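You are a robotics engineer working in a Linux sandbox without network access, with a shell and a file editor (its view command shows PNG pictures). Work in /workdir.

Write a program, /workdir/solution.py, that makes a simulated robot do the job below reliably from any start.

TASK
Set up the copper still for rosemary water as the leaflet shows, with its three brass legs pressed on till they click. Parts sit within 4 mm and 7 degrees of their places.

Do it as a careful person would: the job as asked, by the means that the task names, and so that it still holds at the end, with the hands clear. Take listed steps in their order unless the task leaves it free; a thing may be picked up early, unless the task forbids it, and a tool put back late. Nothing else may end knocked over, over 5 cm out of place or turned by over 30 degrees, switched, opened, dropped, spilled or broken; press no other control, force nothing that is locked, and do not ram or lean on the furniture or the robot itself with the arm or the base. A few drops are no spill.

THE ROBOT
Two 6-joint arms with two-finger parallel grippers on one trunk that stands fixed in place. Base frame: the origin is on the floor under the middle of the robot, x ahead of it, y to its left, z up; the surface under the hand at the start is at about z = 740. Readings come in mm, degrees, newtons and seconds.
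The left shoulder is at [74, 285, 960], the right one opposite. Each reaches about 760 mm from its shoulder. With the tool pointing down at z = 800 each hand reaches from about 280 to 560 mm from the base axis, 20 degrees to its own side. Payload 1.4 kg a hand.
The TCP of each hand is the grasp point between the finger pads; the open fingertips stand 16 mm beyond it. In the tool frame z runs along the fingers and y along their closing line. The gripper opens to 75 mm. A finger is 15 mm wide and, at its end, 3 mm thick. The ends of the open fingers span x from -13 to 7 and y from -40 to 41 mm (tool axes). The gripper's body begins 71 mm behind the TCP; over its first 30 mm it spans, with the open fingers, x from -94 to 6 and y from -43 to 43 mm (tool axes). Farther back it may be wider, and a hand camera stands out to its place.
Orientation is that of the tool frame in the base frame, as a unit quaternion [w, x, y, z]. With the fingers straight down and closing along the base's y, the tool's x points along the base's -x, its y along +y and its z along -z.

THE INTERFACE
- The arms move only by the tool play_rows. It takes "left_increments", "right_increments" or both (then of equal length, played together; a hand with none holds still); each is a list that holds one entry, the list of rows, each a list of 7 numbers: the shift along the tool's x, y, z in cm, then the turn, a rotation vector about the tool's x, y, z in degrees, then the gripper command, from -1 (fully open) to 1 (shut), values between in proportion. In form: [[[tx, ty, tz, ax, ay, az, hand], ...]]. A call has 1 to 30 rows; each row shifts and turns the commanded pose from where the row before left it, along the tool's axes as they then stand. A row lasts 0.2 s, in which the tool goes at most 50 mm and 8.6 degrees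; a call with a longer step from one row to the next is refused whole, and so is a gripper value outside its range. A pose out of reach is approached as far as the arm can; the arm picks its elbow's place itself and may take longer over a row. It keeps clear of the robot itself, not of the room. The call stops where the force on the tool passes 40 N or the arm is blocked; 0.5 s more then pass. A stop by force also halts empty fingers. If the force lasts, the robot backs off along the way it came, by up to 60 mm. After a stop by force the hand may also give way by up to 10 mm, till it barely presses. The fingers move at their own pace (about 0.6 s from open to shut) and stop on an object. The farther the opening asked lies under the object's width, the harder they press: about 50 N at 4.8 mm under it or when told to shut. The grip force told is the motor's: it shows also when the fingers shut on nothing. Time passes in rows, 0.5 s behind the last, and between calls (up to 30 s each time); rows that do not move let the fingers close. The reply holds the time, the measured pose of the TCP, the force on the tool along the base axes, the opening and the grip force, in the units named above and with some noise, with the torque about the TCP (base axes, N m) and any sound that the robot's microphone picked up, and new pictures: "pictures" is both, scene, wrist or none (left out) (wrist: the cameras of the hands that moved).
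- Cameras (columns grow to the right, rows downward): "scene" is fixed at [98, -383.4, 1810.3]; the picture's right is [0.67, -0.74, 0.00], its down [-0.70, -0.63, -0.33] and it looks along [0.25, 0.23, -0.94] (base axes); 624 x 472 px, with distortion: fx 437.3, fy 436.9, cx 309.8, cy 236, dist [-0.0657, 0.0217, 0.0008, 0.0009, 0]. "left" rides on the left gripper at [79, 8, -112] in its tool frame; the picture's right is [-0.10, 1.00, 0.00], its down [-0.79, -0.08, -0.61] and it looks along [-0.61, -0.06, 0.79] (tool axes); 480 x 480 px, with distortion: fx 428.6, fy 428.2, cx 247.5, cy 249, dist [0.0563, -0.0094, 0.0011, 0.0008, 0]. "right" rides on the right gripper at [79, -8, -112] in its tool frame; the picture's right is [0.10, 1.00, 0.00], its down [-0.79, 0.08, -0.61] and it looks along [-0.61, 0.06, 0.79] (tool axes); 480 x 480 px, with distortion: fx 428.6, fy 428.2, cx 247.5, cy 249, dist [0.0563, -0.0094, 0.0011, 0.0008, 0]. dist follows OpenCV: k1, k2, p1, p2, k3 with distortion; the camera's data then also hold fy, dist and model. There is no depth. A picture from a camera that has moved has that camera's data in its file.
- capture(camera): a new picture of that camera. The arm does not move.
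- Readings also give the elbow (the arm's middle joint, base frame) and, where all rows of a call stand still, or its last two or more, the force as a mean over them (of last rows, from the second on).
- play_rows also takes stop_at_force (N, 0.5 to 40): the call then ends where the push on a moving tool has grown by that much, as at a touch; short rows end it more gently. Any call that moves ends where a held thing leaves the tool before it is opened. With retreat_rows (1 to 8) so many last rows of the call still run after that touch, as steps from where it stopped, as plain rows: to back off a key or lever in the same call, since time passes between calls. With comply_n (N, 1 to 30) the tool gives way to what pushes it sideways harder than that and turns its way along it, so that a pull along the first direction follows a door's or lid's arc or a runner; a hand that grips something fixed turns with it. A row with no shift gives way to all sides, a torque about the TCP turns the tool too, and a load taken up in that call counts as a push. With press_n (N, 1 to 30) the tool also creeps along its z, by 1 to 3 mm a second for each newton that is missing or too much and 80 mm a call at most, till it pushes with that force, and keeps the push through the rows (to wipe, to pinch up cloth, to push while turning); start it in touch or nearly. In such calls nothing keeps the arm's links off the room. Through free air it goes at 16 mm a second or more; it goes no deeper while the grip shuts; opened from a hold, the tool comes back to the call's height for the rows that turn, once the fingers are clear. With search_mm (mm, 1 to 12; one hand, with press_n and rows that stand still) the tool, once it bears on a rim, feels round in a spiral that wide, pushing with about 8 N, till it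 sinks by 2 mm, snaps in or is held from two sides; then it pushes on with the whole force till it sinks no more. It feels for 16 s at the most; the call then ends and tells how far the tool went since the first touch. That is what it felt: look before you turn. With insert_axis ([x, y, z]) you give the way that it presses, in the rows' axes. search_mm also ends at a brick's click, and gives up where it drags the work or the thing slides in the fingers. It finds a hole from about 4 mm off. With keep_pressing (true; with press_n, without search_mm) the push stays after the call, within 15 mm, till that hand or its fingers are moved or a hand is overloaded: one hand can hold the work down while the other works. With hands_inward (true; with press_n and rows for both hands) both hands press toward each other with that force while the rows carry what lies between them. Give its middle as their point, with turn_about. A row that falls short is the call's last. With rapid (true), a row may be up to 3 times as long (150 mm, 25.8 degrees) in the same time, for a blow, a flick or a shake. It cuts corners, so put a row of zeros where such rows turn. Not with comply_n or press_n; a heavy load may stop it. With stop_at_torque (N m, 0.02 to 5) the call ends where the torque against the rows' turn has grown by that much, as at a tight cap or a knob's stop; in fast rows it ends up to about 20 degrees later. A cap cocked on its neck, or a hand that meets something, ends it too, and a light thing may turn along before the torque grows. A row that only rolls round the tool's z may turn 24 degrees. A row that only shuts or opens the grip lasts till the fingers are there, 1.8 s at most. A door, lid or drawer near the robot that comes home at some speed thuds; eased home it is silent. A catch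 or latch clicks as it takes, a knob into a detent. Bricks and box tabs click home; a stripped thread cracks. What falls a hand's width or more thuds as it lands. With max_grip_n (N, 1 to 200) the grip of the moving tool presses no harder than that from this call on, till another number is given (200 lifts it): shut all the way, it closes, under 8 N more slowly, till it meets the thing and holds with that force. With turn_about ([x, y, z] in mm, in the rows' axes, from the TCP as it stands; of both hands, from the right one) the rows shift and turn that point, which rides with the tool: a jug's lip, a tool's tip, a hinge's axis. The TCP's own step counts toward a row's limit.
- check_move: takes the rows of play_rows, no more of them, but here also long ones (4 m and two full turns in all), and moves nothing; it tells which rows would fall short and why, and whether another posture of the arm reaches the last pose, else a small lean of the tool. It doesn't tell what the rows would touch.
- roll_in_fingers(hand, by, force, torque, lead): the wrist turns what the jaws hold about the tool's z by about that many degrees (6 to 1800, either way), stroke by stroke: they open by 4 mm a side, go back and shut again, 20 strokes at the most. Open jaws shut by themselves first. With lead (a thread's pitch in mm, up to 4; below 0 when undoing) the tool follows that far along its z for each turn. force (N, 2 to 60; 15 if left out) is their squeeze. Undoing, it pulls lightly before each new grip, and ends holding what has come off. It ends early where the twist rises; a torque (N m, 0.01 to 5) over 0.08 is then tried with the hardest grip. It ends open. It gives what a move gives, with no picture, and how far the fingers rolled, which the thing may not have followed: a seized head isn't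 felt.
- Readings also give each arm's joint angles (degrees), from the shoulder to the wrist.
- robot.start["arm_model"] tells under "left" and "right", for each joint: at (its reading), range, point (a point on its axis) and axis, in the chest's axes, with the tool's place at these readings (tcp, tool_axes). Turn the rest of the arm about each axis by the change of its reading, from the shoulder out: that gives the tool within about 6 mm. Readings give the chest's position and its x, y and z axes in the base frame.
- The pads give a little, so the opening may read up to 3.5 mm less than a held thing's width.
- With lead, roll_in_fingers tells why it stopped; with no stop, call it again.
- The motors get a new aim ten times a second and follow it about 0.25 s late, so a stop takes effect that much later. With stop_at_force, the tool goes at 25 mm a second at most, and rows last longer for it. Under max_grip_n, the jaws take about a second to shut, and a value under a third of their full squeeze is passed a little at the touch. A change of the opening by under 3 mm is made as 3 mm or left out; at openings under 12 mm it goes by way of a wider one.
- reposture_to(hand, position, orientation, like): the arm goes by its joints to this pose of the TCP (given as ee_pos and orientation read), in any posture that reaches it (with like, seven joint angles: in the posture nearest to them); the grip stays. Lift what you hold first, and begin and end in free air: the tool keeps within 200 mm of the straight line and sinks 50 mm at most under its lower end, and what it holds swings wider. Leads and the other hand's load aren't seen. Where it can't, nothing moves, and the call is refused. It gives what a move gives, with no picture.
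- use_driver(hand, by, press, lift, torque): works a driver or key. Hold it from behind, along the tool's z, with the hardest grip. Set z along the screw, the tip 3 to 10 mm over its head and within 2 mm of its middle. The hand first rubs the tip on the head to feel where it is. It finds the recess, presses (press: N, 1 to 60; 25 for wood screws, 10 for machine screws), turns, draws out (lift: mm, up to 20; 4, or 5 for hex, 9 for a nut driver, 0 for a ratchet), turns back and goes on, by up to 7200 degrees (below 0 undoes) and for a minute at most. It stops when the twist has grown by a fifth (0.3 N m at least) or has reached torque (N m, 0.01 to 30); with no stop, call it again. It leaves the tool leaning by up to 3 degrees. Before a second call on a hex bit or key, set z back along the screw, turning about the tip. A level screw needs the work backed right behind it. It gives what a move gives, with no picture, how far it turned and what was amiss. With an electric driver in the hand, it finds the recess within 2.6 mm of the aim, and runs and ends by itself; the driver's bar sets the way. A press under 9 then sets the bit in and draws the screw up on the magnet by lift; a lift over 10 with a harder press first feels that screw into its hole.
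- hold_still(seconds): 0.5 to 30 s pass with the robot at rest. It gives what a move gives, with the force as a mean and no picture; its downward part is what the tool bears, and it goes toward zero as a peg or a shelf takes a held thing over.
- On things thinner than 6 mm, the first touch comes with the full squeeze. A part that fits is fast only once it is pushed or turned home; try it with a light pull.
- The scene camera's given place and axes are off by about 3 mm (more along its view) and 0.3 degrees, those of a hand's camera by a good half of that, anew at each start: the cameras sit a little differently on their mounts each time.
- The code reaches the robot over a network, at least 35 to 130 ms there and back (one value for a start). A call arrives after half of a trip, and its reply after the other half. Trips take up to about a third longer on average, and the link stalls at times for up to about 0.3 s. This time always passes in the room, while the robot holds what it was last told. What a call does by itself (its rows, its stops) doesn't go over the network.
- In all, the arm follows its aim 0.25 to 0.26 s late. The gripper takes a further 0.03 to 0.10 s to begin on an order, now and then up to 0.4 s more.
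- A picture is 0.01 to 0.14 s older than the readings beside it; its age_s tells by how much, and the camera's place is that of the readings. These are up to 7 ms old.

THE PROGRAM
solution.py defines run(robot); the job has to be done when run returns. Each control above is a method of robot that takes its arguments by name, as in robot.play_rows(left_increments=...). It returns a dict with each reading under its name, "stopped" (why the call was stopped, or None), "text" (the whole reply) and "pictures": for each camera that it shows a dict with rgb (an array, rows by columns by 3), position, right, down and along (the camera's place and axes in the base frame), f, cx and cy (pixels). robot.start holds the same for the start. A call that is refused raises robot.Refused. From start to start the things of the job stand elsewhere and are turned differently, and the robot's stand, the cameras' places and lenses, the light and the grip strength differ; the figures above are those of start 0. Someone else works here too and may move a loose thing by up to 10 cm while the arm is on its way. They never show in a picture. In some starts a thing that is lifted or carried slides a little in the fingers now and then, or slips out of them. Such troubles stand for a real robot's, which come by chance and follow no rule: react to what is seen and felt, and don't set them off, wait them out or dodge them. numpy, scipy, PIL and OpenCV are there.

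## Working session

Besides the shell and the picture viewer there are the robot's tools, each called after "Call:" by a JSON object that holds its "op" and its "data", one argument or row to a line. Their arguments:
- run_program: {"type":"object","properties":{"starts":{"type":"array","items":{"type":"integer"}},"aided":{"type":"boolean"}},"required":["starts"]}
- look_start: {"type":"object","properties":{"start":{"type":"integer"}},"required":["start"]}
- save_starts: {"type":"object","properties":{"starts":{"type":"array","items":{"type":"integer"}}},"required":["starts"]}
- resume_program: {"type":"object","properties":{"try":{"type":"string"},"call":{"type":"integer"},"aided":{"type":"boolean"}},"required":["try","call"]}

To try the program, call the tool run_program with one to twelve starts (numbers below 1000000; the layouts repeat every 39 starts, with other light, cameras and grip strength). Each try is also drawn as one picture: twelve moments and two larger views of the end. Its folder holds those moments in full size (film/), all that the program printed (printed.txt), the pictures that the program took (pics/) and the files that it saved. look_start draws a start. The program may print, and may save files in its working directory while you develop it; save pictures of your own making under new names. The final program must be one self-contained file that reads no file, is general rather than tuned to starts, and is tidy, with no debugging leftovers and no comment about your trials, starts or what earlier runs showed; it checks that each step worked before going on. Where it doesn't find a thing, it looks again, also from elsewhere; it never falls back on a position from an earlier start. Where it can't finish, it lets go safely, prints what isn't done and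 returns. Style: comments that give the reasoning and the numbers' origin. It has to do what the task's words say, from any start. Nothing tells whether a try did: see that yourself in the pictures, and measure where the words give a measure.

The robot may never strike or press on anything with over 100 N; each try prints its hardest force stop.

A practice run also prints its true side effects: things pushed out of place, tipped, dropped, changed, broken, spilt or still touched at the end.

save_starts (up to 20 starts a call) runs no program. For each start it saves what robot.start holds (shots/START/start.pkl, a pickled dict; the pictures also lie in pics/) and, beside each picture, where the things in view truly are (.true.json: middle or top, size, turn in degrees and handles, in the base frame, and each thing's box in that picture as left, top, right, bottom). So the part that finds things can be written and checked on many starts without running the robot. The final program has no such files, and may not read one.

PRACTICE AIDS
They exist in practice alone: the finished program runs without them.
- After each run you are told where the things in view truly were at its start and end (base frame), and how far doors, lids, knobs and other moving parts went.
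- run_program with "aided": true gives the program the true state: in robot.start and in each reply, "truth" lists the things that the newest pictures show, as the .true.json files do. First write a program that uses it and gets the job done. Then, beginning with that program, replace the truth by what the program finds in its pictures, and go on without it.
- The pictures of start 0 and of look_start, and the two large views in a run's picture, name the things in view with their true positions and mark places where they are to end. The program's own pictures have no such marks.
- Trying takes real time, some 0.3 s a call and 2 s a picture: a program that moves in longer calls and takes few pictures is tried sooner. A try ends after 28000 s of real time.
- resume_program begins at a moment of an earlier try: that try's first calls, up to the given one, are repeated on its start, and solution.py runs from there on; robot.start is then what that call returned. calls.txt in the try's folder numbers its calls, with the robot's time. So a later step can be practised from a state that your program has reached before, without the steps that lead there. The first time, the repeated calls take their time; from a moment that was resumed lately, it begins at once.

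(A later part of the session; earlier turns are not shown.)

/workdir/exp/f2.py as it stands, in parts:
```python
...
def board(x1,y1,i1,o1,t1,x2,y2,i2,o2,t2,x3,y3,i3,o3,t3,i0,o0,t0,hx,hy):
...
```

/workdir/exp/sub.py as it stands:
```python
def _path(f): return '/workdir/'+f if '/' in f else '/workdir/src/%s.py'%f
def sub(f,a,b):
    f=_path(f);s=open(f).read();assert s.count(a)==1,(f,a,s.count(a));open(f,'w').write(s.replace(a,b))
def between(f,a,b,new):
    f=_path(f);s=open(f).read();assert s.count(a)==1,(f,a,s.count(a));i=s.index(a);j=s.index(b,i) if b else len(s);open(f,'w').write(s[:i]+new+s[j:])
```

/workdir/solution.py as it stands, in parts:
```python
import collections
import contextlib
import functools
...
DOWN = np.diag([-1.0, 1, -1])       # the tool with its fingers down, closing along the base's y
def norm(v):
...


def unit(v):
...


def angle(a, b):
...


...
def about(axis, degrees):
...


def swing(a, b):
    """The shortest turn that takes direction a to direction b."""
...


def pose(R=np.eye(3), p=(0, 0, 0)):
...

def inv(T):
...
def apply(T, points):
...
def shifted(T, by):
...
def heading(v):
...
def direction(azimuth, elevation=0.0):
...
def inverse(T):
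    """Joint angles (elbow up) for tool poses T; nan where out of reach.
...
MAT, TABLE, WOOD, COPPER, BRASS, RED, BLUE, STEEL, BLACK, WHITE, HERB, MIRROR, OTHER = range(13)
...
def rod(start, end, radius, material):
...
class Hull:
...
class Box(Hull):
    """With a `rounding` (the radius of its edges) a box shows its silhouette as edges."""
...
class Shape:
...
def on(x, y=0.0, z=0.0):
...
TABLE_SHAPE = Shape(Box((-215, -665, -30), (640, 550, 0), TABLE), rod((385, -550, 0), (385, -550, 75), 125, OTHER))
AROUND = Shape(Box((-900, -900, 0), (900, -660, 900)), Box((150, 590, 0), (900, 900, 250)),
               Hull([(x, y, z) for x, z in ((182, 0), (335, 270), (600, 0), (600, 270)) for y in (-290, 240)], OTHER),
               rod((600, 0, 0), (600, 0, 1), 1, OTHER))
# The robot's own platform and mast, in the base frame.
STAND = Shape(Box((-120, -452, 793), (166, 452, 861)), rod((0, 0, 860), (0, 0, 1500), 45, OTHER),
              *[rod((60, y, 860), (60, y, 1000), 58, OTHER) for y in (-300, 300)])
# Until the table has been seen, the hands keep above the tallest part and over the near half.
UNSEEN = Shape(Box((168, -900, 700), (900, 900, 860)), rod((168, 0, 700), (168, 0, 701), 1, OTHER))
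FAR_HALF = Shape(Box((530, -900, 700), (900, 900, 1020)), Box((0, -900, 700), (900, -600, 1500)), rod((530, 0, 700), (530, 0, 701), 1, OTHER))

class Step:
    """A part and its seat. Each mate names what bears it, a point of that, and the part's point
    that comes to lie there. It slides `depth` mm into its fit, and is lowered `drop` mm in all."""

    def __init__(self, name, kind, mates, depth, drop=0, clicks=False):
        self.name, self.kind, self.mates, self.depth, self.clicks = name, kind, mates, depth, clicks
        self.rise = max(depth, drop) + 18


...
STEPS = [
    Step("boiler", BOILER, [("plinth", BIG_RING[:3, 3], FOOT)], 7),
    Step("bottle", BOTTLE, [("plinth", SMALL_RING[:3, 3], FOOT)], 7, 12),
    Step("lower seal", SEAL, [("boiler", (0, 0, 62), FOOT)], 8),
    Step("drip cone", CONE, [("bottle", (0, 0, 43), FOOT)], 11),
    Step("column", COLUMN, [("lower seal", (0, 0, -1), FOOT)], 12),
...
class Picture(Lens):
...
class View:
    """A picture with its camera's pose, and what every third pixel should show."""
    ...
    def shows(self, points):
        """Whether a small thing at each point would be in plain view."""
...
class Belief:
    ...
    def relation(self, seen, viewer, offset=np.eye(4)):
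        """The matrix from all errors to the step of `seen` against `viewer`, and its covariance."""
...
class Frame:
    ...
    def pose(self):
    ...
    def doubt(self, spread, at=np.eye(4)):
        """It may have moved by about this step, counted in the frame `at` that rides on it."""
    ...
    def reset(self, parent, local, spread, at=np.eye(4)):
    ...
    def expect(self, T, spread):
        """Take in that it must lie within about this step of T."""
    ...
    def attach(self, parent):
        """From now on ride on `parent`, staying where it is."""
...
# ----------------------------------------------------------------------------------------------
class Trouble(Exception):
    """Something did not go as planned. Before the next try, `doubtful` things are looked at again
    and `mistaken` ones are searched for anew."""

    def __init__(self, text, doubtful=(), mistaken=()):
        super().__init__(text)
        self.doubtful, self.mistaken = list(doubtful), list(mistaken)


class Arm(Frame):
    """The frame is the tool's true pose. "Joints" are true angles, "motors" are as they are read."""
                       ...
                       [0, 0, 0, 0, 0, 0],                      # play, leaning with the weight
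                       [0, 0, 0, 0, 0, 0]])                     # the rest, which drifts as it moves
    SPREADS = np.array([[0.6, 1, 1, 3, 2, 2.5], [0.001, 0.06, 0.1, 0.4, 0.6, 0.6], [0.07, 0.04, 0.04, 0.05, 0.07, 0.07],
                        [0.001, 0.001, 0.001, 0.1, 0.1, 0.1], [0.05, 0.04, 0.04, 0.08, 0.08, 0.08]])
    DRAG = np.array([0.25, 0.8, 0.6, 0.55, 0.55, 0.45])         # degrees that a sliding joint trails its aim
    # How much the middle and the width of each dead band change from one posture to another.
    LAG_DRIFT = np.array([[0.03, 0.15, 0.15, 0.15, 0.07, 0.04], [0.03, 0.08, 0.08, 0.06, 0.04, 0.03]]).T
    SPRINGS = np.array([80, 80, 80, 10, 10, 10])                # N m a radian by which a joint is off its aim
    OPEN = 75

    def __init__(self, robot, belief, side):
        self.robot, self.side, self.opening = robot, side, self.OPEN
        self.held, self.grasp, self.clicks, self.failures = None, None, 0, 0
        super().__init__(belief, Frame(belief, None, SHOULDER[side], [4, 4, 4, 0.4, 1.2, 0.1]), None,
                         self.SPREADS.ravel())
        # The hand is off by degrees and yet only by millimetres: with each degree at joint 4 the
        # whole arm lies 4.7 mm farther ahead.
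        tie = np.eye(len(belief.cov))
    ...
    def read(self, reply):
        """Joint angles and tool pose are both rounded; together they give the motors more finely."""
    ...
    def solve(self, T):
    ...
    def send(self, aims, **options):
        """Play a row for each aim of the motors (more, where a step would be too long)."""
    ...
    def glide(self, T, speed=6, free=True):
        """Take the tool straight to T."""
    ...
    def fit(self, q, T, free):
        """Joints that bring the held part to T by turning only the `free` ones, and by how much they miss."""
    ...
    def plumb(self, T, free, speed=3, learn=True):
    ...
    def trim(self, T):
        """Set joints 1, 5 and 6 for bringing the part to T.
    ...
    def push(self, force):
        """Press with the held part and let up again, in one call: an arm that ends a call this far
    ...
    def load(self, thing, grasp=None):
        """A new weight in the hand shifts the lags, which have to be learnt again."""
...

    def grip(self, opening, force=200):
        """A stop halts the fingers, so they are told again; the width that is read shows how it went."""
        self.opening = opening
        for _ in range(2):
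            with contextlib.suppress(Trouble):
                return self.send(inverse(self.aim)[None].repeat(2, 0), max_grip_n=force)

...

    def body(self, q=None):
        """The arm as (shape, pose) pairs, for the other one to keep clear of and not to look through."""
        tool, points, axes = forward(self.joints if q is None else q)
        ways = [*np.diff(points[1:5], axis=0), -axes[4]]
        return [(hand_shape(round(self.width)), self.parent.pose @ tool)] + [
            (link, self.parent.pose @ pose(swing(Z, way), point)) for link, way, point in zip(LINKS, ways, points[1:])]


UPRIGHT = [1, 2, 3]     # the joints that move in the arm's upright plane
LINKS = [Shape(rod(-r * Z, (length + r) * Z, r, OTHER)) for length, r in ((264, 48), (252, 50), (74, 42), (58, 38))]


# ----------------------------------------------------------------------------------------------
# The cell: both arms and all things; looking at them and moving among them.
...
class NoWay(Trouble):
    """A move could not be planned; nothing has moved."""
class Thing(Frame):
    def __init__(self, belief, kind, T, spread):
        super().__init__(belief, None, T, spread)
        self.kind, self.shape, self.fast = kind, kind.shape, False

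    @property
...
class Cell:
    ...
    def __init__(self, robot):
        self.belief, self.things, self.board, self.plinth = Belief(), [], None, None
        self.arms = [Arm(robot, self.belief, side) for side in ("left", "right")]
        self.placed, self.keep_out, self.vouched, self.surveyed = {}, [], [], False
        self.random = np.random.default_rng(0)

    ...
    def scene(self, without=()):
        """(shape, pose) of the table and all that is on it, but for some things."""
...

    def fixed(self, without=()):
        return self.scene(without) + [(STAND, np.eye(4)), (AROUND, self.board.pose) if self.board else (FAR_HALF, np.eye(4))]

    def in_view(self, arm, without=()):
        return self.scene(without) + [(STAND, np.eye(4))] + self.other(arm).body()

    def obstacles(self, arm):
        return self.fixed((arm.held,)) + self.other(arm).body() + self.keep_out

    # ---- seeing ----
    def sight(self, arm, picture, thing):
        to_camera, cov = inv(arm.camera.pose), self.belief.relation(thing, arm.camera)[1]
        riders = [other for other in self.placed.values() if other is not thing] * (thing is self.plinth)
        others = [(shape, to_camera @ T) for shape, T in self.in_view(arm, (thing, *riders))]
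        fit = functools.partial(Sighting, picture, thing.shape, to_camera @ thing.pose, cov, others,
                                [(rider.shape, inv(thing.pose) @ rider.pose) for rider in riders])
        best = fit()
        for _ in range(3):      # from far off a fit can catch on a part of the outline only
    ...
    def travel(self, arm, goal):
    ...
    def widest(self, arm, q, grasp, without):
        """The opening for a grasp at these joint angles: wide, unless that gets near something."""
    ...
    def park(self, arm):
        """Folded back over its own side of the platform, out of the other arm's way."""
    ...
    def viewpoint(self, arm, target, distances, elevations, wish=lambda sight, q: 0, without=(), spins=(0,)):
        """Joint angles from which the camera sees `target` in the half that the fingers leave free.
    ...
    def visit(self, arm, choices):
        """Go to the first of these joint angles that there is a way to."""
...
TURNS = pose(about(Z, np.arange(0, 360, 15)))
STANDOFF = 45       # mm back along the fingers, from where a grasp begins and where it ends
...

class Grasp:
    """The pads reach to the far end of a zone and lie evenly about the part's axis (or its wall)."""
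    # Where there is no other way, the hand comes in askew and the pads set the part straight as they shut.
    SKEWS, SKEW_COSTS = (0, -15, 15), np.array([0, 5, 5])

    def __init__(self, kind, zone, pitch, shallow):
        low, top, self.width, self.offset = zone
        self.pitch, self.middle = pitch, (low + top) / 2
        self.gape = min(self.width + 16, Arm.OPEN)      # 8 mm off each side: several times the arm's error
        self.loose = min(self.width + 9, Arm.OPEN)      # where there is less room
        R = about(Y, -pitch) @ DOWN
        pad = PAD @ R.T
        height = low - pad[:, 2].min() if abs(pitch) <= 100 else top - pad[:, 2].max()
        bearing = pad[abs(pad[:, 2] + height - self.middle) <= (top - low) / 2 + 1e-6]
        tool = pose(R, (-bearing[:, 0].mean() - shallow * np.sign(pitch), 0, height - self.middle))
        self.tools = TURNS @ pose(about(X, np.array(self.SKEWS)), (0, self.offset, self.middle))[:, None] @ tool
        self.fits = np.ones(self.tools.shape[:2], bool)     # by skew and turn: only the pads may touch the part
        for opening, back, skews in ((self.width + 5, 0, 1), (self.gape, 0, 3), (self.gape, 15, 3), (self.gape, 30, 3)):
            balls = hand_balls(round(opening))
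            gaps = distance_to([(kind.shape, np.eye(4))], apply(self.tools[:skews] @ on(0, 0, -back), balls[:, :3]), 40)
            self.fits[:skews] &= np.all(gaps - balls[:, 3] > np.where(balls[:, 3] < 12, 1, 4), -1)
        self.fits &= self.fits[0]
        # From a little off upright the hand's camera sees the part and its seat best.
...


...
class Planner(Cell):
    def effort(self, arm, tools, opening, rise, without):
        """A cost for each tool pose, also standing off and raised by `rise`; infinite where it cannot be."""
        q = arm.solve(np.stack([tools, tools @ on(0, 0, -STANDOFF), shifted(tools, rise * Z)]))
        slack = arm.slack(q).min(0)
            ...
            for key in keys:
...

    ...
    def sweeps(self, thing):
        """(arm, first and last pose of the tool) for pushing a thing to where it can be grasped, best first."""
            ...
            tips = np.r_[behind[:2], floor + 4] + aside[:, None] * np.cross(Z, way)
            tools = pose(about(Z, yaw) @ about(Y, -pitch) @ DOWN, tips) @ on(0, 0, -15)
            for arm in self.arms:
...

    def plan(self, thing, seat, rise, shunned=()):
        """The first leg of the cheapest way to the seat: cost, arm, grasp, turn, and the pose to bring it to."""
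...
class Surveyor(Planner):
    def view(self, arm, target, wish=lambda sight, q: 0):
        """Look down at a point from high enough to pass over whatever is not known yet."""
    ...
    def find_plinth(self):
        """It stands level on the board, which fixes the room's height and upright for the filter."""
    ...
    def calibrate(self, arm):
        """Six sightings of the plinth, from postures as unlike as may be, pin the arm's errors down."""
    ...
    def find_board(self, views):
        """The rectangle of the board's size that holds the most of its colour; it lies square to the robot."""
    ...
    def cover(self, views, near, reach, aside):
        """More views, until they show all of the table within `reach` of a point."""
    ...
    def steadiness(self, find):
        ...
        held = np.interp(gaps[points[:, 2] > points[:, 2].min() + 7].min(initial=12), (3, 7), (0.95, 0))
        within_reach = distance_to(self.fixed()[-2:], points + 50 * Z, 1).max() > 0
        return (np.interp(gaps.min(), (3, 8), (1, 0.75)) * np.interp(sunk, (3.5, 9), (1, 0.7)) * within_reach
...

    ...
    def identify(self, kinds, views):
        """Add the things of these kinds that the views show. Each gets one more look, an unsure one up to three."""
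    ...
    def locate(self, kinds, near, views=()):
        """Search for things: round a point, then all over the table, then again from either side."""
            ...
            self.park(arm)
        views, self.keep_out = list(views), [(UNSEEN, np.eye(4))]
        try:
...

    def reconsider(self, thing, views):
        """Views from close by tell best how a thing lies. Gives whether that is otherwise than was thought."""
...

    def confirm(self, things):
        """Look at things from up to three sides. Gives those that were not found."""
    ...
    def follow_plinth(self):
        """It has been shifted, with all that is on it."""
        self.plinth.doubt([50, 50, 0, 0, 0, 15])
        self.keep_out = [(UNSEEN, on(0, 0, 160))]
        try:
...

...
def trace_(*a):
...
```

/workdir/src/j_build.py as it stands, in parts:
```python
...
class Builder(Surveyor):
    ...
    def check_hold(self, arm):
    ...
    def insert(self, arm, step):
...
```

```bash
cd /workdir; cat src/b_shape.py
```

```text
# ----------------------------------------------------------------------------------------------
# Shapes: turned pieces and convex blocks. They give the edges seen from a point (to be matched
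# with a picture), what a ray hits (to tell what is hidden) and distances (to keep clear).
# ----------------------------------------------------------------------------------------------
MAT, TABLE, WOOD, COPPER, BRASS, RED, BLUE, STEEL, BLACK, WHITE, HERB, MIRROR, OTHER = range(13)


class Lathe:
    """A profile of (radius, height[, material]) corners turned about the z axis of `at`.

    It runs outward along the foot, up the outside and inward over the top. A material holds
    from its corner on. A plain piece shows no edge but its silhouette; `trust` weighs its edges."""

    def __init__(self, *corners, at=np.eye(4), plain=False, trust=1.0):
        self.at, self.plain, self.trust = at, plain, trust
        self.rz = np.array([c[:2] for c in corners], float)
        materials = [corners[0][2]]
        for corner in corners[1:-1]:
            materials.append(corner[2] if len(corner) > 2 else materials[-1])
        self.material = np.array(materials)


def rod(start, end, radius, material):
    along = np.subtract(end, start)
    return Lathe((0, 0, material), (radius, 0), (radius, norm(along)), (0, norm(along)),
                 at=pose(swing(Z, along), start), plain=True)


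class Hull:
    def __init__(self, corners, material):
        self.corners, self.material = np.array(corners, float), material
        self.planes = np.unique(ConvexHull(self.corners).equations.round(6), axis=0)


class Box(Hull):
    """With a `rounding` (the radius of its edges) a box shows its silhouette as edges."""

    def __init__(self, low, high, material=OTHER, rounding=0.0):
        self.low, self.high, self.rounding = np.array(low, float), np.array(high, float), rounding
        super().__init__(list(itertools.product(*zip(self.low + rounding / 4, self.high - rounding / 4))), material)


class Shape:
    SPACING = 1.5       # mm between edge samples: about 4 px at the fingers

    def __init__(self, *pieces):
        self.hulls = [p for p in pieces if isinstance(p, Hull)]
        self.lathes = [p for p in pieces if isinstance(p, Lathe)]
        strips = [(p.at[:3, 3], p.at[:3, 2], p.rz[i], p.rz[i + 1], p.material[i], p.trust)
                  for p in self.lathes for i in range(len(p.material))]
        self.origin, self.axis, self.start, self.end, self.material, strip_trust = map(np.array, zip(*strips))
        self.length = norm(self.end - self.start)
        self.normal = unit(self.end - self.start)[:, ::-1] * [1, -1]
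        rows = [row for piece in self.lathes for row in self._circles(piece)]
        rows += [row for box in self.hulls if getattr(box, "rounding", 0) for row in self._box_edges(box)]
        self.points, self.tangents, self.face_a, self.face_b, self.sharp, self.rounding, trust = map(
            np.concatenate, zip(*rows))
        counts = (self.length / self.SPACING).round().astype(int) * (self.normal[:, 0] > 0.05)
        self.limb_strip = np.repeat(np.arange(len(counts)), counts)
        self.limb_share = np.concatenate([(np.arange(n) + 0.5) / max(n, 1) for n in counts])
        self.trust = np.r_[trust, np.tile(strip_trust[self.limb_strip], 2)]
        self.corners = np.concatenate([self.points] + [hull.corners for hull in self.hulls])
        self.low, self.high = self.corners.min(0), self.corners.max(0)
        self.centre = (self.low + self.high) / 2
        self.radius = norm(self.corners - self.centre).max() + 1

    def skin(self):
        """A few points spread evenly over the surface, each the farthest from those before it."""
        points = self.edges(self.centre + [1e4, 0, 0])[0]
        chosen, far = [], norm(points - self.centre)
        for _ in range(48):
            chosen.append(points[far.argmax()])
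            far = np.minimum(far, norm(points - chosen[-1]))
        return np.array(chosen)

    def _circles(self, piece):
        """Points on the circle of each corner, with the faces that meet there."""
        normals = unit(np.diff(piece.rz, axis=0))[:, ::-1] * [1, -1]
        closed = np.allclose(piece.rz[0], piece.rz[-1])
        for i, (r, z) in enumerate(piece.rz[:-1] if closed else piece.rz):
            if r < 0.5:
                continue
            a, b = (i - 1, i) if closed else (max(i - 1, 0), min(i, len(normals) - 1))
            sharp = not piece.plain and (
                a == b or normals[a] @ normals[b] < 0.85 or piece.material[a] != piece.material[b])
            turn = np.linspace(0, 360, max(16, int(2 * np.pi * r / self.SPACING)), endpoint=False)
            out, up = direction(turn) @ piece.at[:3, :3].T, piece.at[:3, 2]
            yield (piece.at[:3, 3] + r * out + z * up, np.cross(up, out), normals[a, 0] * out + normals[a, 1] * up,
                   normals[b, 0] * out + normals[b, 1] * up, np.full(len(out), sharp), np.zeros(len(out)),
                   np.full(len(out), piece.trust))

    def _box_edges(self, box):
        ends = np.array([box.low + box.rounding, box.high - box.rounding])
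        for (k, i, j), a, b in itertools.product(((0, 1, 2), (1, 2, 0), (2, 0, 1)), (0, 1), (0, 1)):
            count = int((box.high - box.low)[k] / 3 / self.SPACING + 0.25)
            points, ones = np.zeros((count, 3)), np.ones((count, 1))
            points[:, k] = np.linspace(*ends[:, k], count + 2)[1:-1]
            points[:, i], points[:, j] = ends[a, i], ends[b, j]
            yield (points, ones * np.eye(3)[k], ones * (2 * a - 1) * np.eye(3)[i], ones * (2 * b - 1) * np.eye(3)[j],
                   np.full(count, False), np.full(count, box.rounding), np.ones(count))

    def edges(self, eye):
        """Points, tangents and whether each is an edge as seen from `eye` (nothing hidden yet)."""
        sight = eye - self.points
        front_a, front_b = np.sum(self.face_a * sight, 1) > 0, np.sum(self.face_b * sight, 1) > 0
        rim = unit(np.cross(self.tangents, sight))
        rim *= (self.rounding * np.sign(np.sum(rim * (self.face_a + self.face_b), 1)))[:, None]
        points, tangents = [self.points + rim], [self.tangents]
        active = [(front_a != front_b) | self.sharp & front_a]
        # A cone's silhouette is the pair of its lines along which the normal is square to the sight.
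        i = self.limb_strip
        axis, (nr, nz), run = self.axis[i], self.normal[i].T, (self.end - self.start)[i]
        r, z = (self.start[i] + self.limb_share[:, None] * run).T
        height = np.sum((eye - self.origin[i]) * axis, 1)
        toward = eye - self.origin[i] - height[:, None] * axis
        cosine = (r - nz * (height - z) / nr) / np.maximum(norm(toward), 1e-6)
        sine = np.sqrt(np.clip(1 - cosine ** 2, 0, 1))
        for sign in (-1, 1):
            out = cosine[:, None] * unit(toward) + sign * sine[:, None] * np.cross(axis, unit(toward))
            points.append(self.origin[i] + r[:, None] * out + z[:, None] * axis)
            tangents.append(unit(run[:, :1] * out + run[:, 1:] * axis))
            active.append(sine > 0)
        return np.concatenate(points), np.concatenate(tangents), np.concatenate(active)

    def hit(self, eye, rays):
        """Distance to, and material of, the first surface along each unit ray from `eye`."""
        distance, material = np.full(len(rays), np.inf), np.full(len(rays), OTHER)
        offset = self.centre - eye
        near = np.flatnonzero(offset @ offset - np.maximum(rays @ offset, 0) ** 2 < self.radius ** 2)
        if not len(near):
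            return distance, material
        rays = rays[near]
        with np.errstate(all="ignore"):
            # On a strip nr * r = k - nz * z; squared, this is a quadratic along the ray.
            (nr, nz), e = self.normal.T, eye - self.origin
            ez, dz = np.sum(e * self.axis, 1), rays @ self.axis.T
            dd, ed, ee = 1 - dz * dz, rays @ e.T - ez * dz, np.sum(e * e, 1) - ez * ez
            k = np.sum(self.normal * self.start, 1) - nz * ez
            a, b, c = nr * nr * dd - (nz * dz) ** 2, nr * nr * ed + k * nz * dz, nr * nr * ee - k * k
            t = (-b - np.sign(nr) * np.sqrt(np.where(nr == 0, 0, b * b - a * c))) / a
            r, z = np.sqrt(ee + t * (2 * ed + t * dd)) - self.start[:, 0], ez + t * dz - self.start[:, 1]
            along = z * nr - r * nz
            t = np.where((t > 0) & (along >= 0) & (along <= self.length) & (abs(r * nr + z * nz) < 0.02), t, np.inf)
            best, kind = t.min(1), self.material[t.argmin(1)]
            for hull in self.hulls:
                slope = hull.planes[:, :3] @ rays.T
                t = -(hull.planes @ np.r_[eye, 1])[:, None] / slope
                enter, leave = np.where(slope < 0, t, -np.inf).max(0), np.where(slope >= 0, t, np.inf).min(0)
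                first = (enter < leave) & (enter > 0) & (enter < best)
                best, kind = np.where(first, enter, best), np.where(first, hull.material, kind)
        distance[near], material[near] = best, kind
        return distance, material

    def distance(self, points, reach):
        """How far each point lies outside (negative: inside); `reach` stands for anything farther."""
        result = np.full(len(points), float(reach))
        near = np.flatnonzero(np.all((points > self.low - reach) & (points < self.high + reach), 1))
        if not len(near):
            return result
        p = points[near]
        z = p @ self.axis.T - np.sum(self.origin * self.axis, 1)
        square = np.sum(p * p, 1)[:, None] - 2 * p @ self.origin.T + np.sum(self.origin ** 2, 1)
        r, z = np.sqrt(np.maximum(square - z * z, 0)) - self.start[:, 0], z - self.start[:, 1]
        (nr, nz), rows = self.normal.T, np.arange(len(p))
        along, out = z * nr - r * nz, r * nr + z * nz
        beyond = along - np.clip(along, 0, self.length)
        nearest = (out * out + 1.01 * beyond * beyond).argmin(1)
        out, beyond = out[rows, nearest], beyond[rows, nearest]
        best = np.hypot(out, beyond) * np.where(out < -abs(beyond), -1, 1)
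        for hull in self.hulls:
            best = np.minimum(best, (hull.planes[:, :3] @ p.T + hull.planes[:, 3:]).max(0))
        result[near] = np.minimum(best, reach)
        return result


def trace(scene, rays):
    """Distance, material and index of the first of the (shape, pose) along each ray from the origin."""
    distance, material, index = np.full(len(rays), np.inf), np.full(len(rays), OTHER), np.full(len(rays), -1)
    for k, (shape, T) in enumerate(scene):
        d, m = shape.hit(-T[:3, 3] @ T[:3, :3], rays @ T[:3, :3])
        first = d < distance
        distance[first], material[first], index[first] = d[first], m[first], k
    return distance, material, index


def distance_to(scene, points, reach):
    flat, best = points.reshape(-1, 3), np.full(points.size // 3, float(reach))
    low, high = flat.min(0), flat.max(0)
    for shape, T in scene:
        centre = apply(T, shape.centre)
        if norm(centre - np.clip(centre, low, high)) < shape.radius + reach:
            best = np.minimum(best, shape.distance((flat - T[:3, 3]) @ T[:3, :3], reach))
    return best.reshape(points.shape[:-1])


# The hand in the tool's frame, after the task's figures and triangulation in the cameras' pictures.
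# Sections of a finger: z, x of its back edge, x of its front edge, thickness.
FINGER = np.array([[15, -5, 5.5, 2.6], [10, -12, 6, 3.3], [-7, -26, 6.5, 6.2], [-20, -37, 7, 10.6],
                   [-45, -60, 7, 21], [-62, -94, 7, 26]])


@functools.lru_cache(maxsize=None)
def hand_shape(opening):
    """Fingers and the plate that they run on come first: they are what the hand's camera sees."""
    half = opening / 2
    fingers = [Hull([(x, sign * (half + y), z) for z, back, front, thick in FINGER[i:i + 2]
                     for x in (back, front) for y in (0, thick)], BLACK)
               for sign in (-1, 1) for i in range(len(FINGER) - 1)]
    wide = max(45, half + 26)
    return Shape(*fingers, Box((-94, -wide, -88), (7, wide, -61), BLACK), Box((-98, -15, -115), (-70, 15, -88), BLACK),
                 Box((64, -22, -134), (102, 22, -98), BLACK), rod((-44, 0, -200), (-44, 0, -88), 30, BLACK),
                 rod((-20, 0, -118), (70, 0, -118), 9, BLACK))


@functools.lru_cache(maxsize=None)
def hand_balls(opening):
    """Rows of x, y, z, radius that fill the hand, the finer the nearer the fingertips."""
    balls = []
    for z in (13.7, 10, 5, -1, -8, -17, -28, -41, -54):
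        back, front, thick = (np.interp(-z, -FINGER[:, 0], FINGER[:, k]) for k in (1, 2, 3))
        for x in np.linspace(back + thick / 2, front - thick / 2, 3 if z > 10 else 4):
            balls += [(x, sign * (opening + thick) / 2, z, thick / 2) for sign in (-1, 1)]
    wide = max(45, opening / 2 + 26) - 13
    balls += [(x, y, -74, 15) for x in np.linspace(-81, -6, 4) for y in np.linspace(-wide, wide, 5)]
    balls += [(-44, 0, z, 33) for z in (-110, -140, -170)] + [(-84, 0, -102, 18)]
    balls += [(x, 0, -118, 12) for x in (0, 20, 40, 60)] + [(83, y, -116, 21) for y in (-7, 7)]
    return np.array(balls)


def link_balls(points, axes):
    """Balls along upper arm, forearm and wrist, and on the motor of joint 5, which sticks out."""
    centres = [points[..., j, :] * (1 - t) + points[..., j + 1, :] * t
               for j, shares in ((1, (0.5, 0.75, 1)), (2, (0.2, 0.4, 0.6, 0.8, 1)), (3, (0.5,))) for t in shares]
    centres.append(points[..., 4, :] - 58 * axes[..., 4, :])
    return np.stack(centres, -2), np.array([45, 45, 55, 55, 50, 45, 42, 42, 38, 40])
```

```bash
cd /workdir; cp -r src old/src_030; cat > /tmp/e.py <<'EOF'
exec(open('/workdir/exp/sub.py').read())
sub('a_kin','import collections\n','''"""Sets up the copper still as its leaflet shows.

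The arms are soft and read their pose some millimetres and degrees wrong, while the fits leave about
one millimetre. So everything is done by sight: a model of each part is fitted to its edges in the hand
cameras' pictures, and one filter keeps the parts' poses together with the arms' own errors.

1. Find the plinth, calibrate both arms on it, then find the board and the sixteen parts.
2. For each step of the leaflet choose a hand and a grasp, look again and fetch the part, and lower it
   into its seat while the other hand watches from the side. A leg is pressed until it clicks.
3. A step counts only when its part is seen to sit. What was moved or has dropped is searched for anew.
"""
import collections
''')
sub('b_shape','''        self.lathes = [p for p in pieces if isinstance(p, Lathe)]
''','''        # Blocks alone get a speck of a turned piece at one corner, so that no array is empty.
        self.lathes = [p for p in pieces if isinstance(p, Lathe)] or [
            rod(self.hulls[0].corners[0], self.hulls[0].corners[0] + Z, 1, OTHER)]
''')
between('c_parts','AROUND = Shape(','# The robot\'s own','''AROUND = Shape(Box((-900, -900, 0), (900, -660, 900)), Box((150, 590, 0), (900, 900, 250)),
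               Hull([(x, y, z) for x, z in ((182, 0), (335, 270), (600, 0), (600, 270)) for y in (-290, 240)], OTHER))
''')
between('c_parts','UNSEEN = Shape(','\n\nclass Step','''UNSEEN = Shape(Box((168, -900, 700), (900, 900, 860)))
FAR_HALF = Shape(Box((530, -900, 700), (900, 900, 1020)), Box((0, -900, 700), (900, -600, 1500)))
''')
sub('g_cell','''    def fixed(self, without=()):
        return self.scene(without) + [(STAND, np.eye(4)), (AROUND, self.board.pose) if self.board else (FAR_HALF, np.eye(4))]
''','''    def surroundings(self):
        return [(STAND, np.eye(4)), (AROUND, self.board.pose) if self.board else (FAR_HALF, np.eye(4))]

    def fixed(self, without=()):
        return self.scene(without) + self.surroundings()
''')
sub('i_survey','self.fixed()[-2:]','self.surroundings()')
open('/workdir/src/j_build.py','w').write('''

# ----------------------------------------------------------------------------------------------
# Handling: taking a part up and putting it down.
# ----------------------------------------------------------------------------------------------
class Lost(Trouble):
    def __init__(self, *things):
        super().__init__(f"the {things[0].kind.name} is not where it was", doubtful=things)


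class Handler(Surveyor):
    def approach(self, arm, thing, grasp, turn):
        """Look at a thing from well away, since someone may have moved it, then from the grasp's start.

        Gives the tool's pose for the grasp, in the thing's frame."""
        def costs():
            efforts = self.effort(arm, thing.pose @ tools, grasp.loose, 30, (thing,))
            return np.where(grasp.fits[:, turn], efforts + grasp.SKEW_COSTS, np.inf)

        def look(*things):
            picture = arm.picture()
            found.update(self.look(arm, *things, picture=picture))
            views.insert(0, View(picture, arm.camera.pose, self.in_view(arm, (thing,))))

        self.park(self.other(arm))
        tools, found, views = grasp.tools[:, turn], {}, []
        ready = arm.solve(backed(thing.pose @ tools[costs().argmin()]))
        self.visit(arm, self.viewpoint(arm, thing.middle, (240, 290), (35, 50, 65, 80), without=(thing,),
                                       wish=lambda sight, q: norm(q - ready) / 25))
        near = [other for other in self.loose() if norm(other.middle - thing.middle) < 150]
        look(self.plinth, *near)
        if doubtful := [other for other in near if found.get(other) is False and other not in self.vouched]:
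            raise Lost(*doubtful)
        if not np.isfinite(costs().min()):
            raise Trouble(f"the {thing.kind.name} lies otherwise than it seemed")
        tool = tools[costs().argmin()]
        way = arm.solve(np.stack([backed(thing.pose @ tool, back) for back in (0, 20, STANDOFF)]))
        arm.grip(self.widest(arm, way, grasp, (thing,)))
        self.travel(arm, way[-1])
        look(thing)
        if self.reconsider(thing, views):
            raise Trouble(f"the {thing.kind.name} lies otherwise than it seemed")
        if not found.get(thing):
            raise Lost(thing)
        return tool

    def reach(self, arm, thing, tool):
        """Bring the open fingers round a thing, to within 2 mm (3 at the last); they have 4 to 8 a side."""
        lead = np.zeros(3)      # joints that hardly turn on the way in stay a little off
        for attempt in range(4):
            arm.glide(shifted(backed(thing.pose @ tool, 25), lead))
            arm.glide(shifted(thing.pose @ tool, lead), 4)
            if self.look(arm, thing).get(thing) is False:
                raise Lost(thing)
            miss = (thing.pose @ tool - arm.pose)[:3, 3]
            trace_("reach", miss)
            if norm(miss) < 2 + 0.4 * attempt:
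                return
            lead += 0.5 * miss
        raise Trouble(f"the fingers do not get round the {thing.kind.name}", mistaken=[thing])

    def fetch(self, arm, thing, grasp, turn, rise):
        """Grasp a thing and lift it by `rise`."""
        tool = self.approach(arm, thing, grasp, turn)
        try:
            self.reach(arm, thing, tool)
            arm.grip(0, thing.kind.squeeze)
            if not -4.5 < arm.width - grasp.width < 3:      # the pads give by up to 3.5 mm
                raise Trouble(f"the fingers shut to {arm.width:.0f} mm on the {thing.kind.name}", mistaken=[thing])
        except Trouble:
            arm.grip(max(arm.opening, grasp.loose))
            arm.glide(backed(arm.pose))
            raise
        # The pads have centred what they hold between them, and set its axis along their faces.
        middle, local = apply(TURNS[turn], [0, grasp.offset, grasp.middle]), inv(arm.pose) @ thing.pose
        R = swing(local[:3, 2], local[:3, 2] * [1, 0, 1]) @ local[:3, :3]
        thing.home = thing.pose
        thing.reset(arm, pose(R, apply(local, middle) * [1, 0, 1] - R @ middle), [1.2, 0.7, 1.2, 2, 3, 2],
                    pose(R.T, middle))
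        arm.load(thing, grasp)
        arm.glide(shifted(arm.pose, rise * Z), 4)
        arm.check_hold()
        self.look(arm, thing)

    def release(self, arm, bearers):
        """Let go, back off along the fingers, and see that the thing has stayed."""
        thing = arm.held
        arm.grip(self.widest(arm, np.array([arm.joints, arm.solve(backed(arm.pose))]), arm.grasp, (thing,)))
        arm.load(None)
        thing.attach(bearers[-1] if bearers else self.board)
        thing.doubt([1, 1, 1, 2, 2, thing.kind.folds / 2])
        arm.glide(backed(arm.pose), 4)
        if not self.look(arm, *bearers, thing).get(thing) and self.confirm([thing]):
            raise Lost(thing)

    def set_down(self, arm, spot):
        thing = arm.held
        self.travel(arm, arm.solve(shifted(spot, 30 * Z) @ inv(thing.local)))
        arm.check_hold()
        self.look(arm, thing)
        arm.glide(shifted(spot, -2 * Z) @ inv(thing.local), 3, False)
        self.release(arm, [])

    def put_aside(self, arm):
        """Put the held part back where it was, or on a free spot."""
        thing = arm.held
        spots = np.concatenate([spot @ TURNS for spot in self.spots(thing)] + [thing.home[None]])
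        costs = self.effort(arm, spots @ inv(thing.local), arm.grasp.loose, 30, (thing,))
        if not np.isfinite(costs.min()):
            raise NoWay(f"there is no room for the {thing.kind.name}")
        self.set_down(arm, spots[costs.argmin()])

    def sweep(self, thing):
        """Push a part that no grasp gets round into the open, with the tips of the shut fingers."""
        for arm, start, end in self.sweeps(thing):
            self.park(self.other(arm))
            arm.grip(0, 10)
            start, end = inv(thing.pose) @ start, inv(thing.pose) @ end
            if self.visit(arm, [arm.solve(backed(thing.pose @ start))]):
                self.look(arm, thing)
                try:
                    arm.glide(thing.pose @ start, 4)
                    arm.glide(thing.pose @ end, 3, False)
                finally:
                    arm.glide(backed(arm.pose))
                return


# ----------------------------------------------------------------------------------------------
# Seating a held part. The force that is read is mostly the joints' friction, so it cannot be felt
# for: its way down is rehearsed under both cameras, and its height then tells whether it went in.
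# ----------------------------------------------------------------------------------------------
class Fitting:
    def __init__(self, cell, arm, step):
        self.cell, self.arm, self.step, self.thing = cell, arm, step, arm.held
        self.bearers, self.eyes, self.misses = cell.bearers(step), [arm], collections.Counter()
        self.aside, self.lead, self.free = np.zeros(3), np.zeros(3), UPRIGHT
        folds = self.thing.kind.folds
        turns = TURNS[::len(TURNS) // folds if folds else 1]
        costs = cell.effort(arm, cell.seat(step) @ turns @ inv(self.thing.local), arm.grasp.loose, step.rise,
                            (self.thing,))
        if not np.isfinite(costs.min()):
            raise NoWay(f"the {step.name} cannot be seated as it is held")
        self.turn = turns[costs.argmin()]

    def at(self, height, lead=0):
        """The part's pose so far over its seat."""
        return shifted(self.cell.seat(self.step) @ self.turn, height * Z + self.aside + lead)

    def tool(self, height):
        return self.at(height) @ inv(self.thing.local)

    @property
    def height(self):
        return self.cell.off_seat(self.thing, self.step)[1]

    def watch(self, *eyes):
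        self.arm.check_hold()
        for eye in eyes or self.eyes:
            for thing, found in self.cell.look(eye, *self.bearers, self.thing).items():
                self.misses[thing] = 0 if found else self.misses[thing] + 1
        if gone := [thing for thing, count in self.misses.items() if count >= 4]:
            raise Lost(*gone)

    def present(self):
        """Hold the part over its seat, and let the other hand see both from low down, from two new sides."""
        cell, arm, helper = self.cell, self.arm, self.cell.other(self.arm)
        cell.travel(arm, arm.solve(self.tool(self.step.rise + 12)))
        arm.plumb(self.at(self.step.rise), UPRIGHT)
        self.watch()
        target = self.at(self.step.rise - 12)[:3, 3]
        sides = [unit((arm.camera.pose[:3, 3] - target)[:2])]
        with cell.avoiding(arm.body(arm.solve(self.tool(0))) + arm.body(arm.solve(backed(self.tool(0))))):
            for _ in range(2):
                helper.grip(Arm.OPEN)
                if cell.visit(helper, cell.viewpoint(
                        helper, target, (200, 250, 310, 380), (12, 22, 34, 48), without=(self.thing, *self.bearers),
                        wish=lambda sight, q: 2 * np.sum((sight[:, :2] @ np.array(sides).T) ** 2, 1) + 2 * sight[:, 2])):
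                    sides.append(unit((helper.camera.pose[:3, 3] - target)[:2]))
                    self.eyes = [arm, helper]
                    self.watch(helper)

    def lift(self):
        self.arm.plumb(self.at(self.step.rise), UPRIGHT, 5, False)
        self.watch()

    def rehearse(self, first):
        """Come down to 3 mm over the mouth until that ends true, then go up to come the same way again."""
        arm, hover = self.arm, self.step.depth + 3
        for rehearsal in range(4):
            if arm.fit(arm.joints, self.at(hover), UPRIGHT)[1] > 0.6:
                arm.plumb(self.at(self.step.rise), UPRIGHT, 5)
                arm.trim(self.at(hover))
            arm.plumb(self.at(hover + 15), UPRIGHT, 5)
            # A joint that would hardly turn on the way down would only jerk: it stays too.
            turning = abs(arm.fit(arm.joints, self.at(0), UPRIGHT)[0] - arm.joints)[UPRIGHT]
            self.free = [j for j, change in zip(UPRIGHT, turning) if change > 0.8 or change > turning.min()]
            learning = first and not rehearsal
            arm.plumb(self.at(hover, self.lead), self.free, learn=learning)
            if self.height > hover + 8:     # it has caught on a rim
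                self.lift()
                continue
            # What the joints still trail goes into the next aim; half of it, where their lags just took it in.
            miss = (self.at(hover) - self.thing.pose)[:3, 3]
            outward = direction(heading(self.at(0)[:3, 3] - arm.parent.pose[:3, 3]))
            self.lead += (0.4 if learning else 0.8) * (outward * (outward @ miss) + miss * Z)
            self.lead[2] = np.clip(self.lead[2], -5, 0)
            self.watch()
            sideways = arm.fit(arm.joints, self.at(hover), UPRIGHT)[1]
            trace_("hover", self.step.name, miss, outward @ miss, sideways, self.cell.off_seat(self.thing, self.step), self.free)
            if sideways < 0.7 + 0.15 * rehearsal and abs(outward @ miss) < 1.5:
                arm.plumb(self.at(hover + 15), self.free, 5)
                return True
        return False

    def lower(self):
        """First only into the mouth: should it stand on the rim, the push (0.5 N a mm) stays light."""
        for height in (self.step.depth - 8, -2) if self.step.depth > 8 else (-2,):
            self.arm.plumb(self.at(height, self.lead), self.free, learn=False)
            trace_("down", height, (self.thing.pose - self.at(0))[:3, 3], self.cell.off_seat(self.thing, self.step), self.arm.force)
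            for deeper in (1.5, 3):
                if self.height < max(height, 0) + 3:
                    break
                # The joints' friction keeps a chamfer from guiding the part: lead it to the middle.
                self.watch()
                miss = (self.at(0) - self.thing.pose)[:3, 3] * [1, 1, 0]
                self.arm.plumb(self.at(height + self.lead[2] - deeper, 0.5 * miss), [0] + UPRIGHT, 2, False)
                trace_("down", height, (self.thing.pose - self.at(0))[:3, 3], self.cell.off_seat(self.thing, self.step), self.arm.force)
            if self.height > max(height, 0) + 3.5:
                return

    def press(self):
        """Push a leg down, harder each time, until it is heard to click; that takes about 15 N."""
        for force in (19, 23, 27):
            if not self.arm.clicks:
                with contextlib.suppress(Trouble):
                    self.arm.push(-force * Z)
                trace_("press", force, self.arm.clicks)
        return self.arm.clicks > 0

    def make(self):
        if self.step.clicks and self.cell.sits(self.thing, self.step) and self.press():
            return
        self.present()
        for attempt in range(6):
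            # After two misses, try round about: some holes are out of sight.
            self.aside = 0.5 * np.sqrt(max(attempt - 1, 0)) * direction(self.cell.random.uniform(0, 360))
            if not self.rehearse(attempt == 0):
                continue
            self.lower()
            self.watch()
            _, height, tilt = self.cell.off_seat(self.thing, self.step)
            trace_("seen", (self.thing.pose - self.at(0))[:3, 3], self.cell.off_seat(self.thing, self.step))
            if (height < self.step.depth - 3 and self.press()) if self.step.clicks else (height < 2.5 and tilt < 5):
                return
            for bearer in self.bearers[1:]:     # the touch may have shifted it within its play
                bearer.doubt([0.3, 0.3, 0, 0.2, 0.2, 0])
            self.lift()
        raise Trouble(f"the {self.step.name} does not go in")


# ----------------------------------------------------------------------------------------------
# The job
# ----------------------------------------------------------------------------------------------
# A pose that has no solution (out of reach, or a fit without data) ends a try like any trouble.
SETBACKS = (Trouble, ValueError)


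class Builder(Handler):
    TRIES = 12          # for each step; a regrasp or a search takes one too

    def bearers(self, step):
        """What is worth sighting to know a seat: the plinth, then what rests on it."""
        return list(dict.fromkeys([self.plinth] + [self.placed[name] for name, _, _ in step.mates]))

    def seat(self, step):
        """The upright pose that brings the part's points nearest to their mates."""
        there = np.array([apply(self.placed[name].pose, point) for name, point, _ in step.mates])
        own = np.array([point for _, _, point in step.mates], float)
        a, b = ((points - points.mean(0)) @ [1, 1j, 0] for points in (own, there))
        R = about(Z, np.angle(np.vdot(a, b), deg=True))
        return pose(R, there.mean(0) - R @ own.mean(0))

    def off_seat(self, thing, step):
        """How far (mm) a thing is beside and above its seat, and how far (degrees) it is tilted."""
        shift = thing.pose[:3, 3] - self.seat(step)[:3, 3]
        return norm(shift[:2]), shift[2], angle(thing.pose[:3, 2], Z)

    def sits(self, thing, step):
        """At this height it can only be in its fit, which leaves it a millimetre; the rest is the sight's error."""
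        beside, height, tilt = self.off_seat(thing, step)
        return beside < 5 and abs(height) < 3 and tilt < 6

    def tick_off(self, thing, step):
        """The part sits. What lies under it is built in now, and is never to be pulled at again."""
        upright = pose(swing(thing.pose[:3, 2], Z) @ thing.pose[:3, :3], self.seat(step)[:3, 3])
        thing.attach(self.bearers(step)[-1])
        if step.clicks:
            thing.reset(self.plinth, inv(self.plinth.pose) @ upright, [0.2, 0.2, 0.2, 0.3, 0.3, 0])
        thing.expect(upright, [0.6, 0.6, 1, 0.6, 0.6, 999])
        for other in self.placed.values():
            if other.kind.grips and np.all(abs(apply(inv(thing.pose), other.middle)[:2]) < thing.shape.high[:2]):
                other.fast = True
        self.placed[step.name] = thing

    def pick(self, step, loose, shunned):
        """Take up the handiest of the step's loose parts. Gives the arm, and a spot if it needs another grasp."""
        if not loose:
            self.locate([step.kind], self.plinth.middle)
            raise Trouble(f"the {step.name} was missing")
        plans = []
        for thing in loose:
            with contextlib.suppress(NoWay):
                cost, *plan = self.plan(thing, self.seat(step), step.rise, shunned)
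                plans.append((cost + self.off_seat(thing, step)[0] / 100, thing, *plan))
        if not plans:
            self.sweep(loose[0])
            raise Trouble(f"no hand can bring the {step.name} to its place", mistaken=loose[:1])
        _, thing, arm, grasp, turn, spot = min(plans, key=lambda plan: plan[0])
        shunned.append((arm, grasp))
        trace_("plan", step.name, _, arm.side, grasp.pitch, grasp.width, turn, spot is not None, thing.middle)
        # What stands at the seat has to come out of it; but a leg there may be fast, and is only pressed.
        rise = 30 if self.off_seat(thing, step)[0] > 30 else step.rise * (not self.sits(thing, step))
        self.fetch(arm, thing, grasp, turn, rise)
        return arm, spot

    def place(self, arm, step):
        """Seat the held part, let go of it, and see that it sits."""
        thing = arm.held
        try:
            Fitting(self, arm, step).make()
        except Trouble as trouble:
            beside, height, _ = self.off_seat(thing, step)
            if beside < 20 and height < step.rise - 5 and arm.width > Arm.EMPTY:
                arm.glide(shifted(arm.pose, (step.rise - height) * Z), 4)
            arm.failures += 1
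            if isinstance(trouble, NoWay):      # another grasp will do better
                self.put_aside(arm)
            elif arm.failures > 2 and arm.width > Arm.EMPTY:        # it may even be held the wrong way round
                self.put_aside(arm)
                trouble.mistaken.append(thing)
            raise
        if step.clicks:     # it is one piece with the plinth now, whatever happens next
            thing.fast, self.placed[step.name] = True, thing
        self.release(arm, self.bearers(step))
        trace_("released", step.name, self.off_seat(thing, step))
        if not (thing.fast or self.sits(thing, step)):
            raise Lost(thing)
        self.tick_off(thing, step)

    def perform(self, step, shunned):
        """Bring a step's part nearer to its seat, from whatever state the last try has left."""
        loose = [thing for thing in self.loose() if thing.kind is step.kind]
        for thing in loose:
            if thing.parent not in self.arms and self.sits(thing, step) and not step.clicks:
                return self.tick_off(thing, step)
        holding = [(arm, None) for arm in self.arms if arm.held]
        arm, spot = holding[0] if holding else self.pick(step, loose, shunned)
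        if spot is not None:
            self.set_down(arm, spot)
        elif arm.held.kind is step.kind:
            self.place(arm, step)
        else:
            self.put_aside(arm)

    def recover(self, step, doubtful, lost):
        """Find out how things stand after a trouble."""
        for arm in self.arms:
            if thing := arm.held:
                arm.stay(6)         # the fingers need a second to shut on nothing
                if arm.width > Arm.EMPTY:
                    if thing in doubtful:
                        doubtful.remove(thing)
                        thing.doubt([8, 8, 8, 15, 15, 5 * thing.kind.folds], pose(p=arm.grasp.middle * Z))
                    continue
                arm.load(None)
                arm.grip(arm.width + 20)
                # It has dropped: into its seat if it was over that, else anywhere, and may have hit others.
                doubtful += [other for other in self.things
                             if other.kind.grips and norm((other.middle - thing.middle)[:2]) < 150]
                if thing.kind is step.kind and self.off_seat(thing, step)[0] < 15:
                    thing.reset(None, self.seat(step), [3, 3, 2, 4, 4, thing.kind.folds])
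                else:
                    thing.attach(self.board)
                    lost.append(thing)
        self.things = [thing for thing in self.things if thing not in lost]
        doubtful = [thing for thing in dict.fromkeys(doubtful) if thing in self.things]
        # A placed part that is in doubt counts as loose, until it is seen to sit.
        self.placed = {name: thing for name, thing in self.placed.items()
                       if thing.fast or thing is self.plinth or thing not in doubtful}
        for thing in self.confirm(doubtful):
            if thing is self.plinth:
                self.follow_plinth()
            else:
                self.things.remove(thing)
                lost.append(thing)
        self.vouched = doubtful
        if lost and not any(arm.held for arm in self.arms):
            self.locate([thing.kind for thing in lost], lost[0].middle)

    def undone(self):
        return [step for step in STEPS if step.name not in self.placed]

    def build(self):
        """The steps in order; after any trouble, see how things stand and go on from there."""
        shunned, tries = {step: [] for step in STEPS}, collections.Counter()
        while self.undone() and tries[step := self.undone()[0]] < self.TRIES:
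            tries[step] += 1
            try:
                if not self.surveyed:
                    self.survey()
                self.perform(step, shunned[step])
            except SETBACKS as setback:
                print(f"{step.name}: {setback}")
                trace_("TROUBLE", setback)
                trouble = setback if isinstance(setback, Trouble) else Trouble(setback)
                with contextlib.suppress(*SETBACKS):
                    self.recover(step, trouble.doubtful, trouble.mistaken)

    def finish(self):
        """Put down whatever is still held, and take the hands away."""
        for arm in self.arms:
            with contextlib.suppress(*SETBACKS):
                if arm.held:
                    self.put_aside(arm)
        for arm in self.arms:
            with contextlib.suppress(*SETBACKS):
                self.park(arm)


def run(robot):
    builder = Builder(robot)
    builder.build()
    builder.finish()
    undone = ", ".join(step.name for step in builder.undone())
    print(f"Not in place: {undone}." if undone else "The still is set up.")
''')
sub('f_arm','''    OPEN = 75
''','''    OPEN, EMPTY = 75, 2.5       # mm between the pads; the thinnest thing that is held measures 5
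''')
between('f_arm','    def grip(self','    def body(','''    def check_hold(self):
        """The part is still there, but may have slid a little."""
        if self.width < self.EMPTY:
            raise Trouble(f"the {self.held.kind.name} slipped out")
        self.held.doubt([0.5, 0.5, 0.8, 1, 1, 0.3 * self.held.kind.folds], pose(p=self.grasp.middle * Z))

    def stay(self, rows, **options):
        self.send(inverse(self.aim)[None].repeat(rows, 0), **options)

    def grip(self, opening, force=200):
        """A stop halts the fingers, so they are told again; the width that is read shows how it went."""
        self.opening = opening
        for _ in range(2):
            with contextlib.suppress(Trouble):
                return self.stay(2, max_grip_n=force)

    def picture(self):
        """A row that stands still lets the arm settle, and gives the readings with the picture."""
        self.stay(1, pictures="wrist")
        return Picture(self.reply["pictures"][self.side], self.camera.local, round(self.width))

''')
between('f_arm','\n\nUPRIGHT = [1, 2, 3]',None,'')
sub('f_arm','''class Trouble(Exception):''','''UPRIGHT = [1, 2, 3]     # the joints that move in the arm's upright plane
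LINKS = [Shape(rod(-r * Z, (length + r) * Z, r, OTHER)) for length, r in ((264, 48), (252, 50), (74, 42), (58, 38))]


class Trouble(Exception):''')
sub('h_plan','''class Grasp:
''','''def backed(tool, by=STANDOFF):
    return tool @ on(0, 0, -by)


class Grasp:
''')
sub('h_plan','self.tools[:skews] @ on(0, 0, -back)','backed(self.tools[:skews], back)')
sub('h_plan','tools @ on(0, 0, -STANDOFF), shifted','backed(tools), shifted')
sub('h_plan','tools = pose(about(Z, yaw) @ about(Y, -pitch) @ DOWN, tips) @ on(0, 0, -15)','tools = backed(pose(about(Z, yaw) @ about(Y, -pitch) @ DOWN, tips), 15)')
sub('g_cell','''    # ---- seeing ----''','''    @contextlib.contextmanager
    def avoiding(self, scene):
        """For a while, keep clear of these shapes too."""
        before, self.keep_out = self.keep_out, self.keep_out + scene
        try:
            yield
        finally:
            self.keep_out = before

    # ---- seeing ----''')
sub('g_cell','''self.kind, self.shape, self.fast = kind, kind.shape, False
''','''self.kind, self.shape = kind, kind.shape
        self.fast, self.home = False, T         # whether it is built in; where it was last taken up
''')
sub('g_cell','''        self.placed, self.keep_out, self.vouched, self.surveyed = {}, [], [], False
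''','''        self.placed, self.keep_out, self.surveyed = {}, [], False
        self.vouched = []       # things that were just looked at from several sides
''')
between('i_survey','''        views, self.keep_out = list(views)''','''    def reconsider''','''        views = list(views)
        with self.avoiding([(UNSEEN, np.eye(4))]):
            for reach, aside in ((140, 0), (2000, 0), (2000, 50), (2000, -50))[len(kinds) > 2:]:
                if kinds:
                    views = views[-30:] + self.cover([] if aside else views, near, reach, aside)
                while kinds and self.identify(kinds, views):    # each thing found makes its neighbours plainer
                    pass

''')
between('i_survey','''        self.keep_out = [(UNSEEN, on(0, 0, 160))]''',None,'''        with self.avoiding([(UNSEEN, on(0, 0, 160))]):
            for arm, aside in itertools.product(self.arms, (0, 80, -80)):
                views = self.view(arm, self.plinth.middle + aside * Y)
                if views and self.belief.relation(self.plinth, self.board)[1][0, 0] < 5 ** 2:
                    return
        raise Trouble("the plinth is not to be seen")

    def survey(self):
        self.board = None
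        with self.avoiding([(UNSEEN, np.eye(4))]):
            self.find_plinth()
            views = self.find_board([view for arm in self.arms for view in self.calibrate(arm)])
        self.locate([step.kind for step in STEPS], self.plinth.middle, views)
        self.surveyed = True
''')
EOF
python /tmp/e.py; cat > exp/final.sh <<'EOF'
#!/bin/bash
cd /workdir; cat src/*.py | grep -v '^ *trace_(' > solution.py; python -m py_compile solution.py && wc -l solution.py
EOF
chmod +x exp/final.sh; exp/final.sh; awk 'length>120{print FILENAME":"FNR": "length}' src/*.py | tr '\n' ' '; python -c "import solution"; python -m pyflakes solution.py; python -m pylint --version
```

```text
2363 solution.py
src/c_parts.py:94: 128 src/d_pic.py:264: 121 src/d_search.py:26: 122 src/d_search.py:27: 121 src/d_search.py:123: 126 src/d_search.py:128: 124 src/f_arm.py:121: 124 src/g_cell.py:92: 127 src/g_cell.py:93: 123 src/g_cell.py:218: 122 src/h_plan.py:77: 123 src/h_plan.py:86: 125 src/h_plan.py:116: 123 src/h_plan.py:137: 128 src/i_survey.py:53: 122 src/i_survey.py:133: 123 src/i_survey.py:158: 123 src/i_survey.py:169: 131 src/i_survey.py:177: 184 src/j_build.py:178: 121 src/j_build.py:210: 129 src/j_build.py:220: 132 src/j_build.py:228: 136 
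python3.13: No module named pyflakes
python3.13: No module named pylint
```

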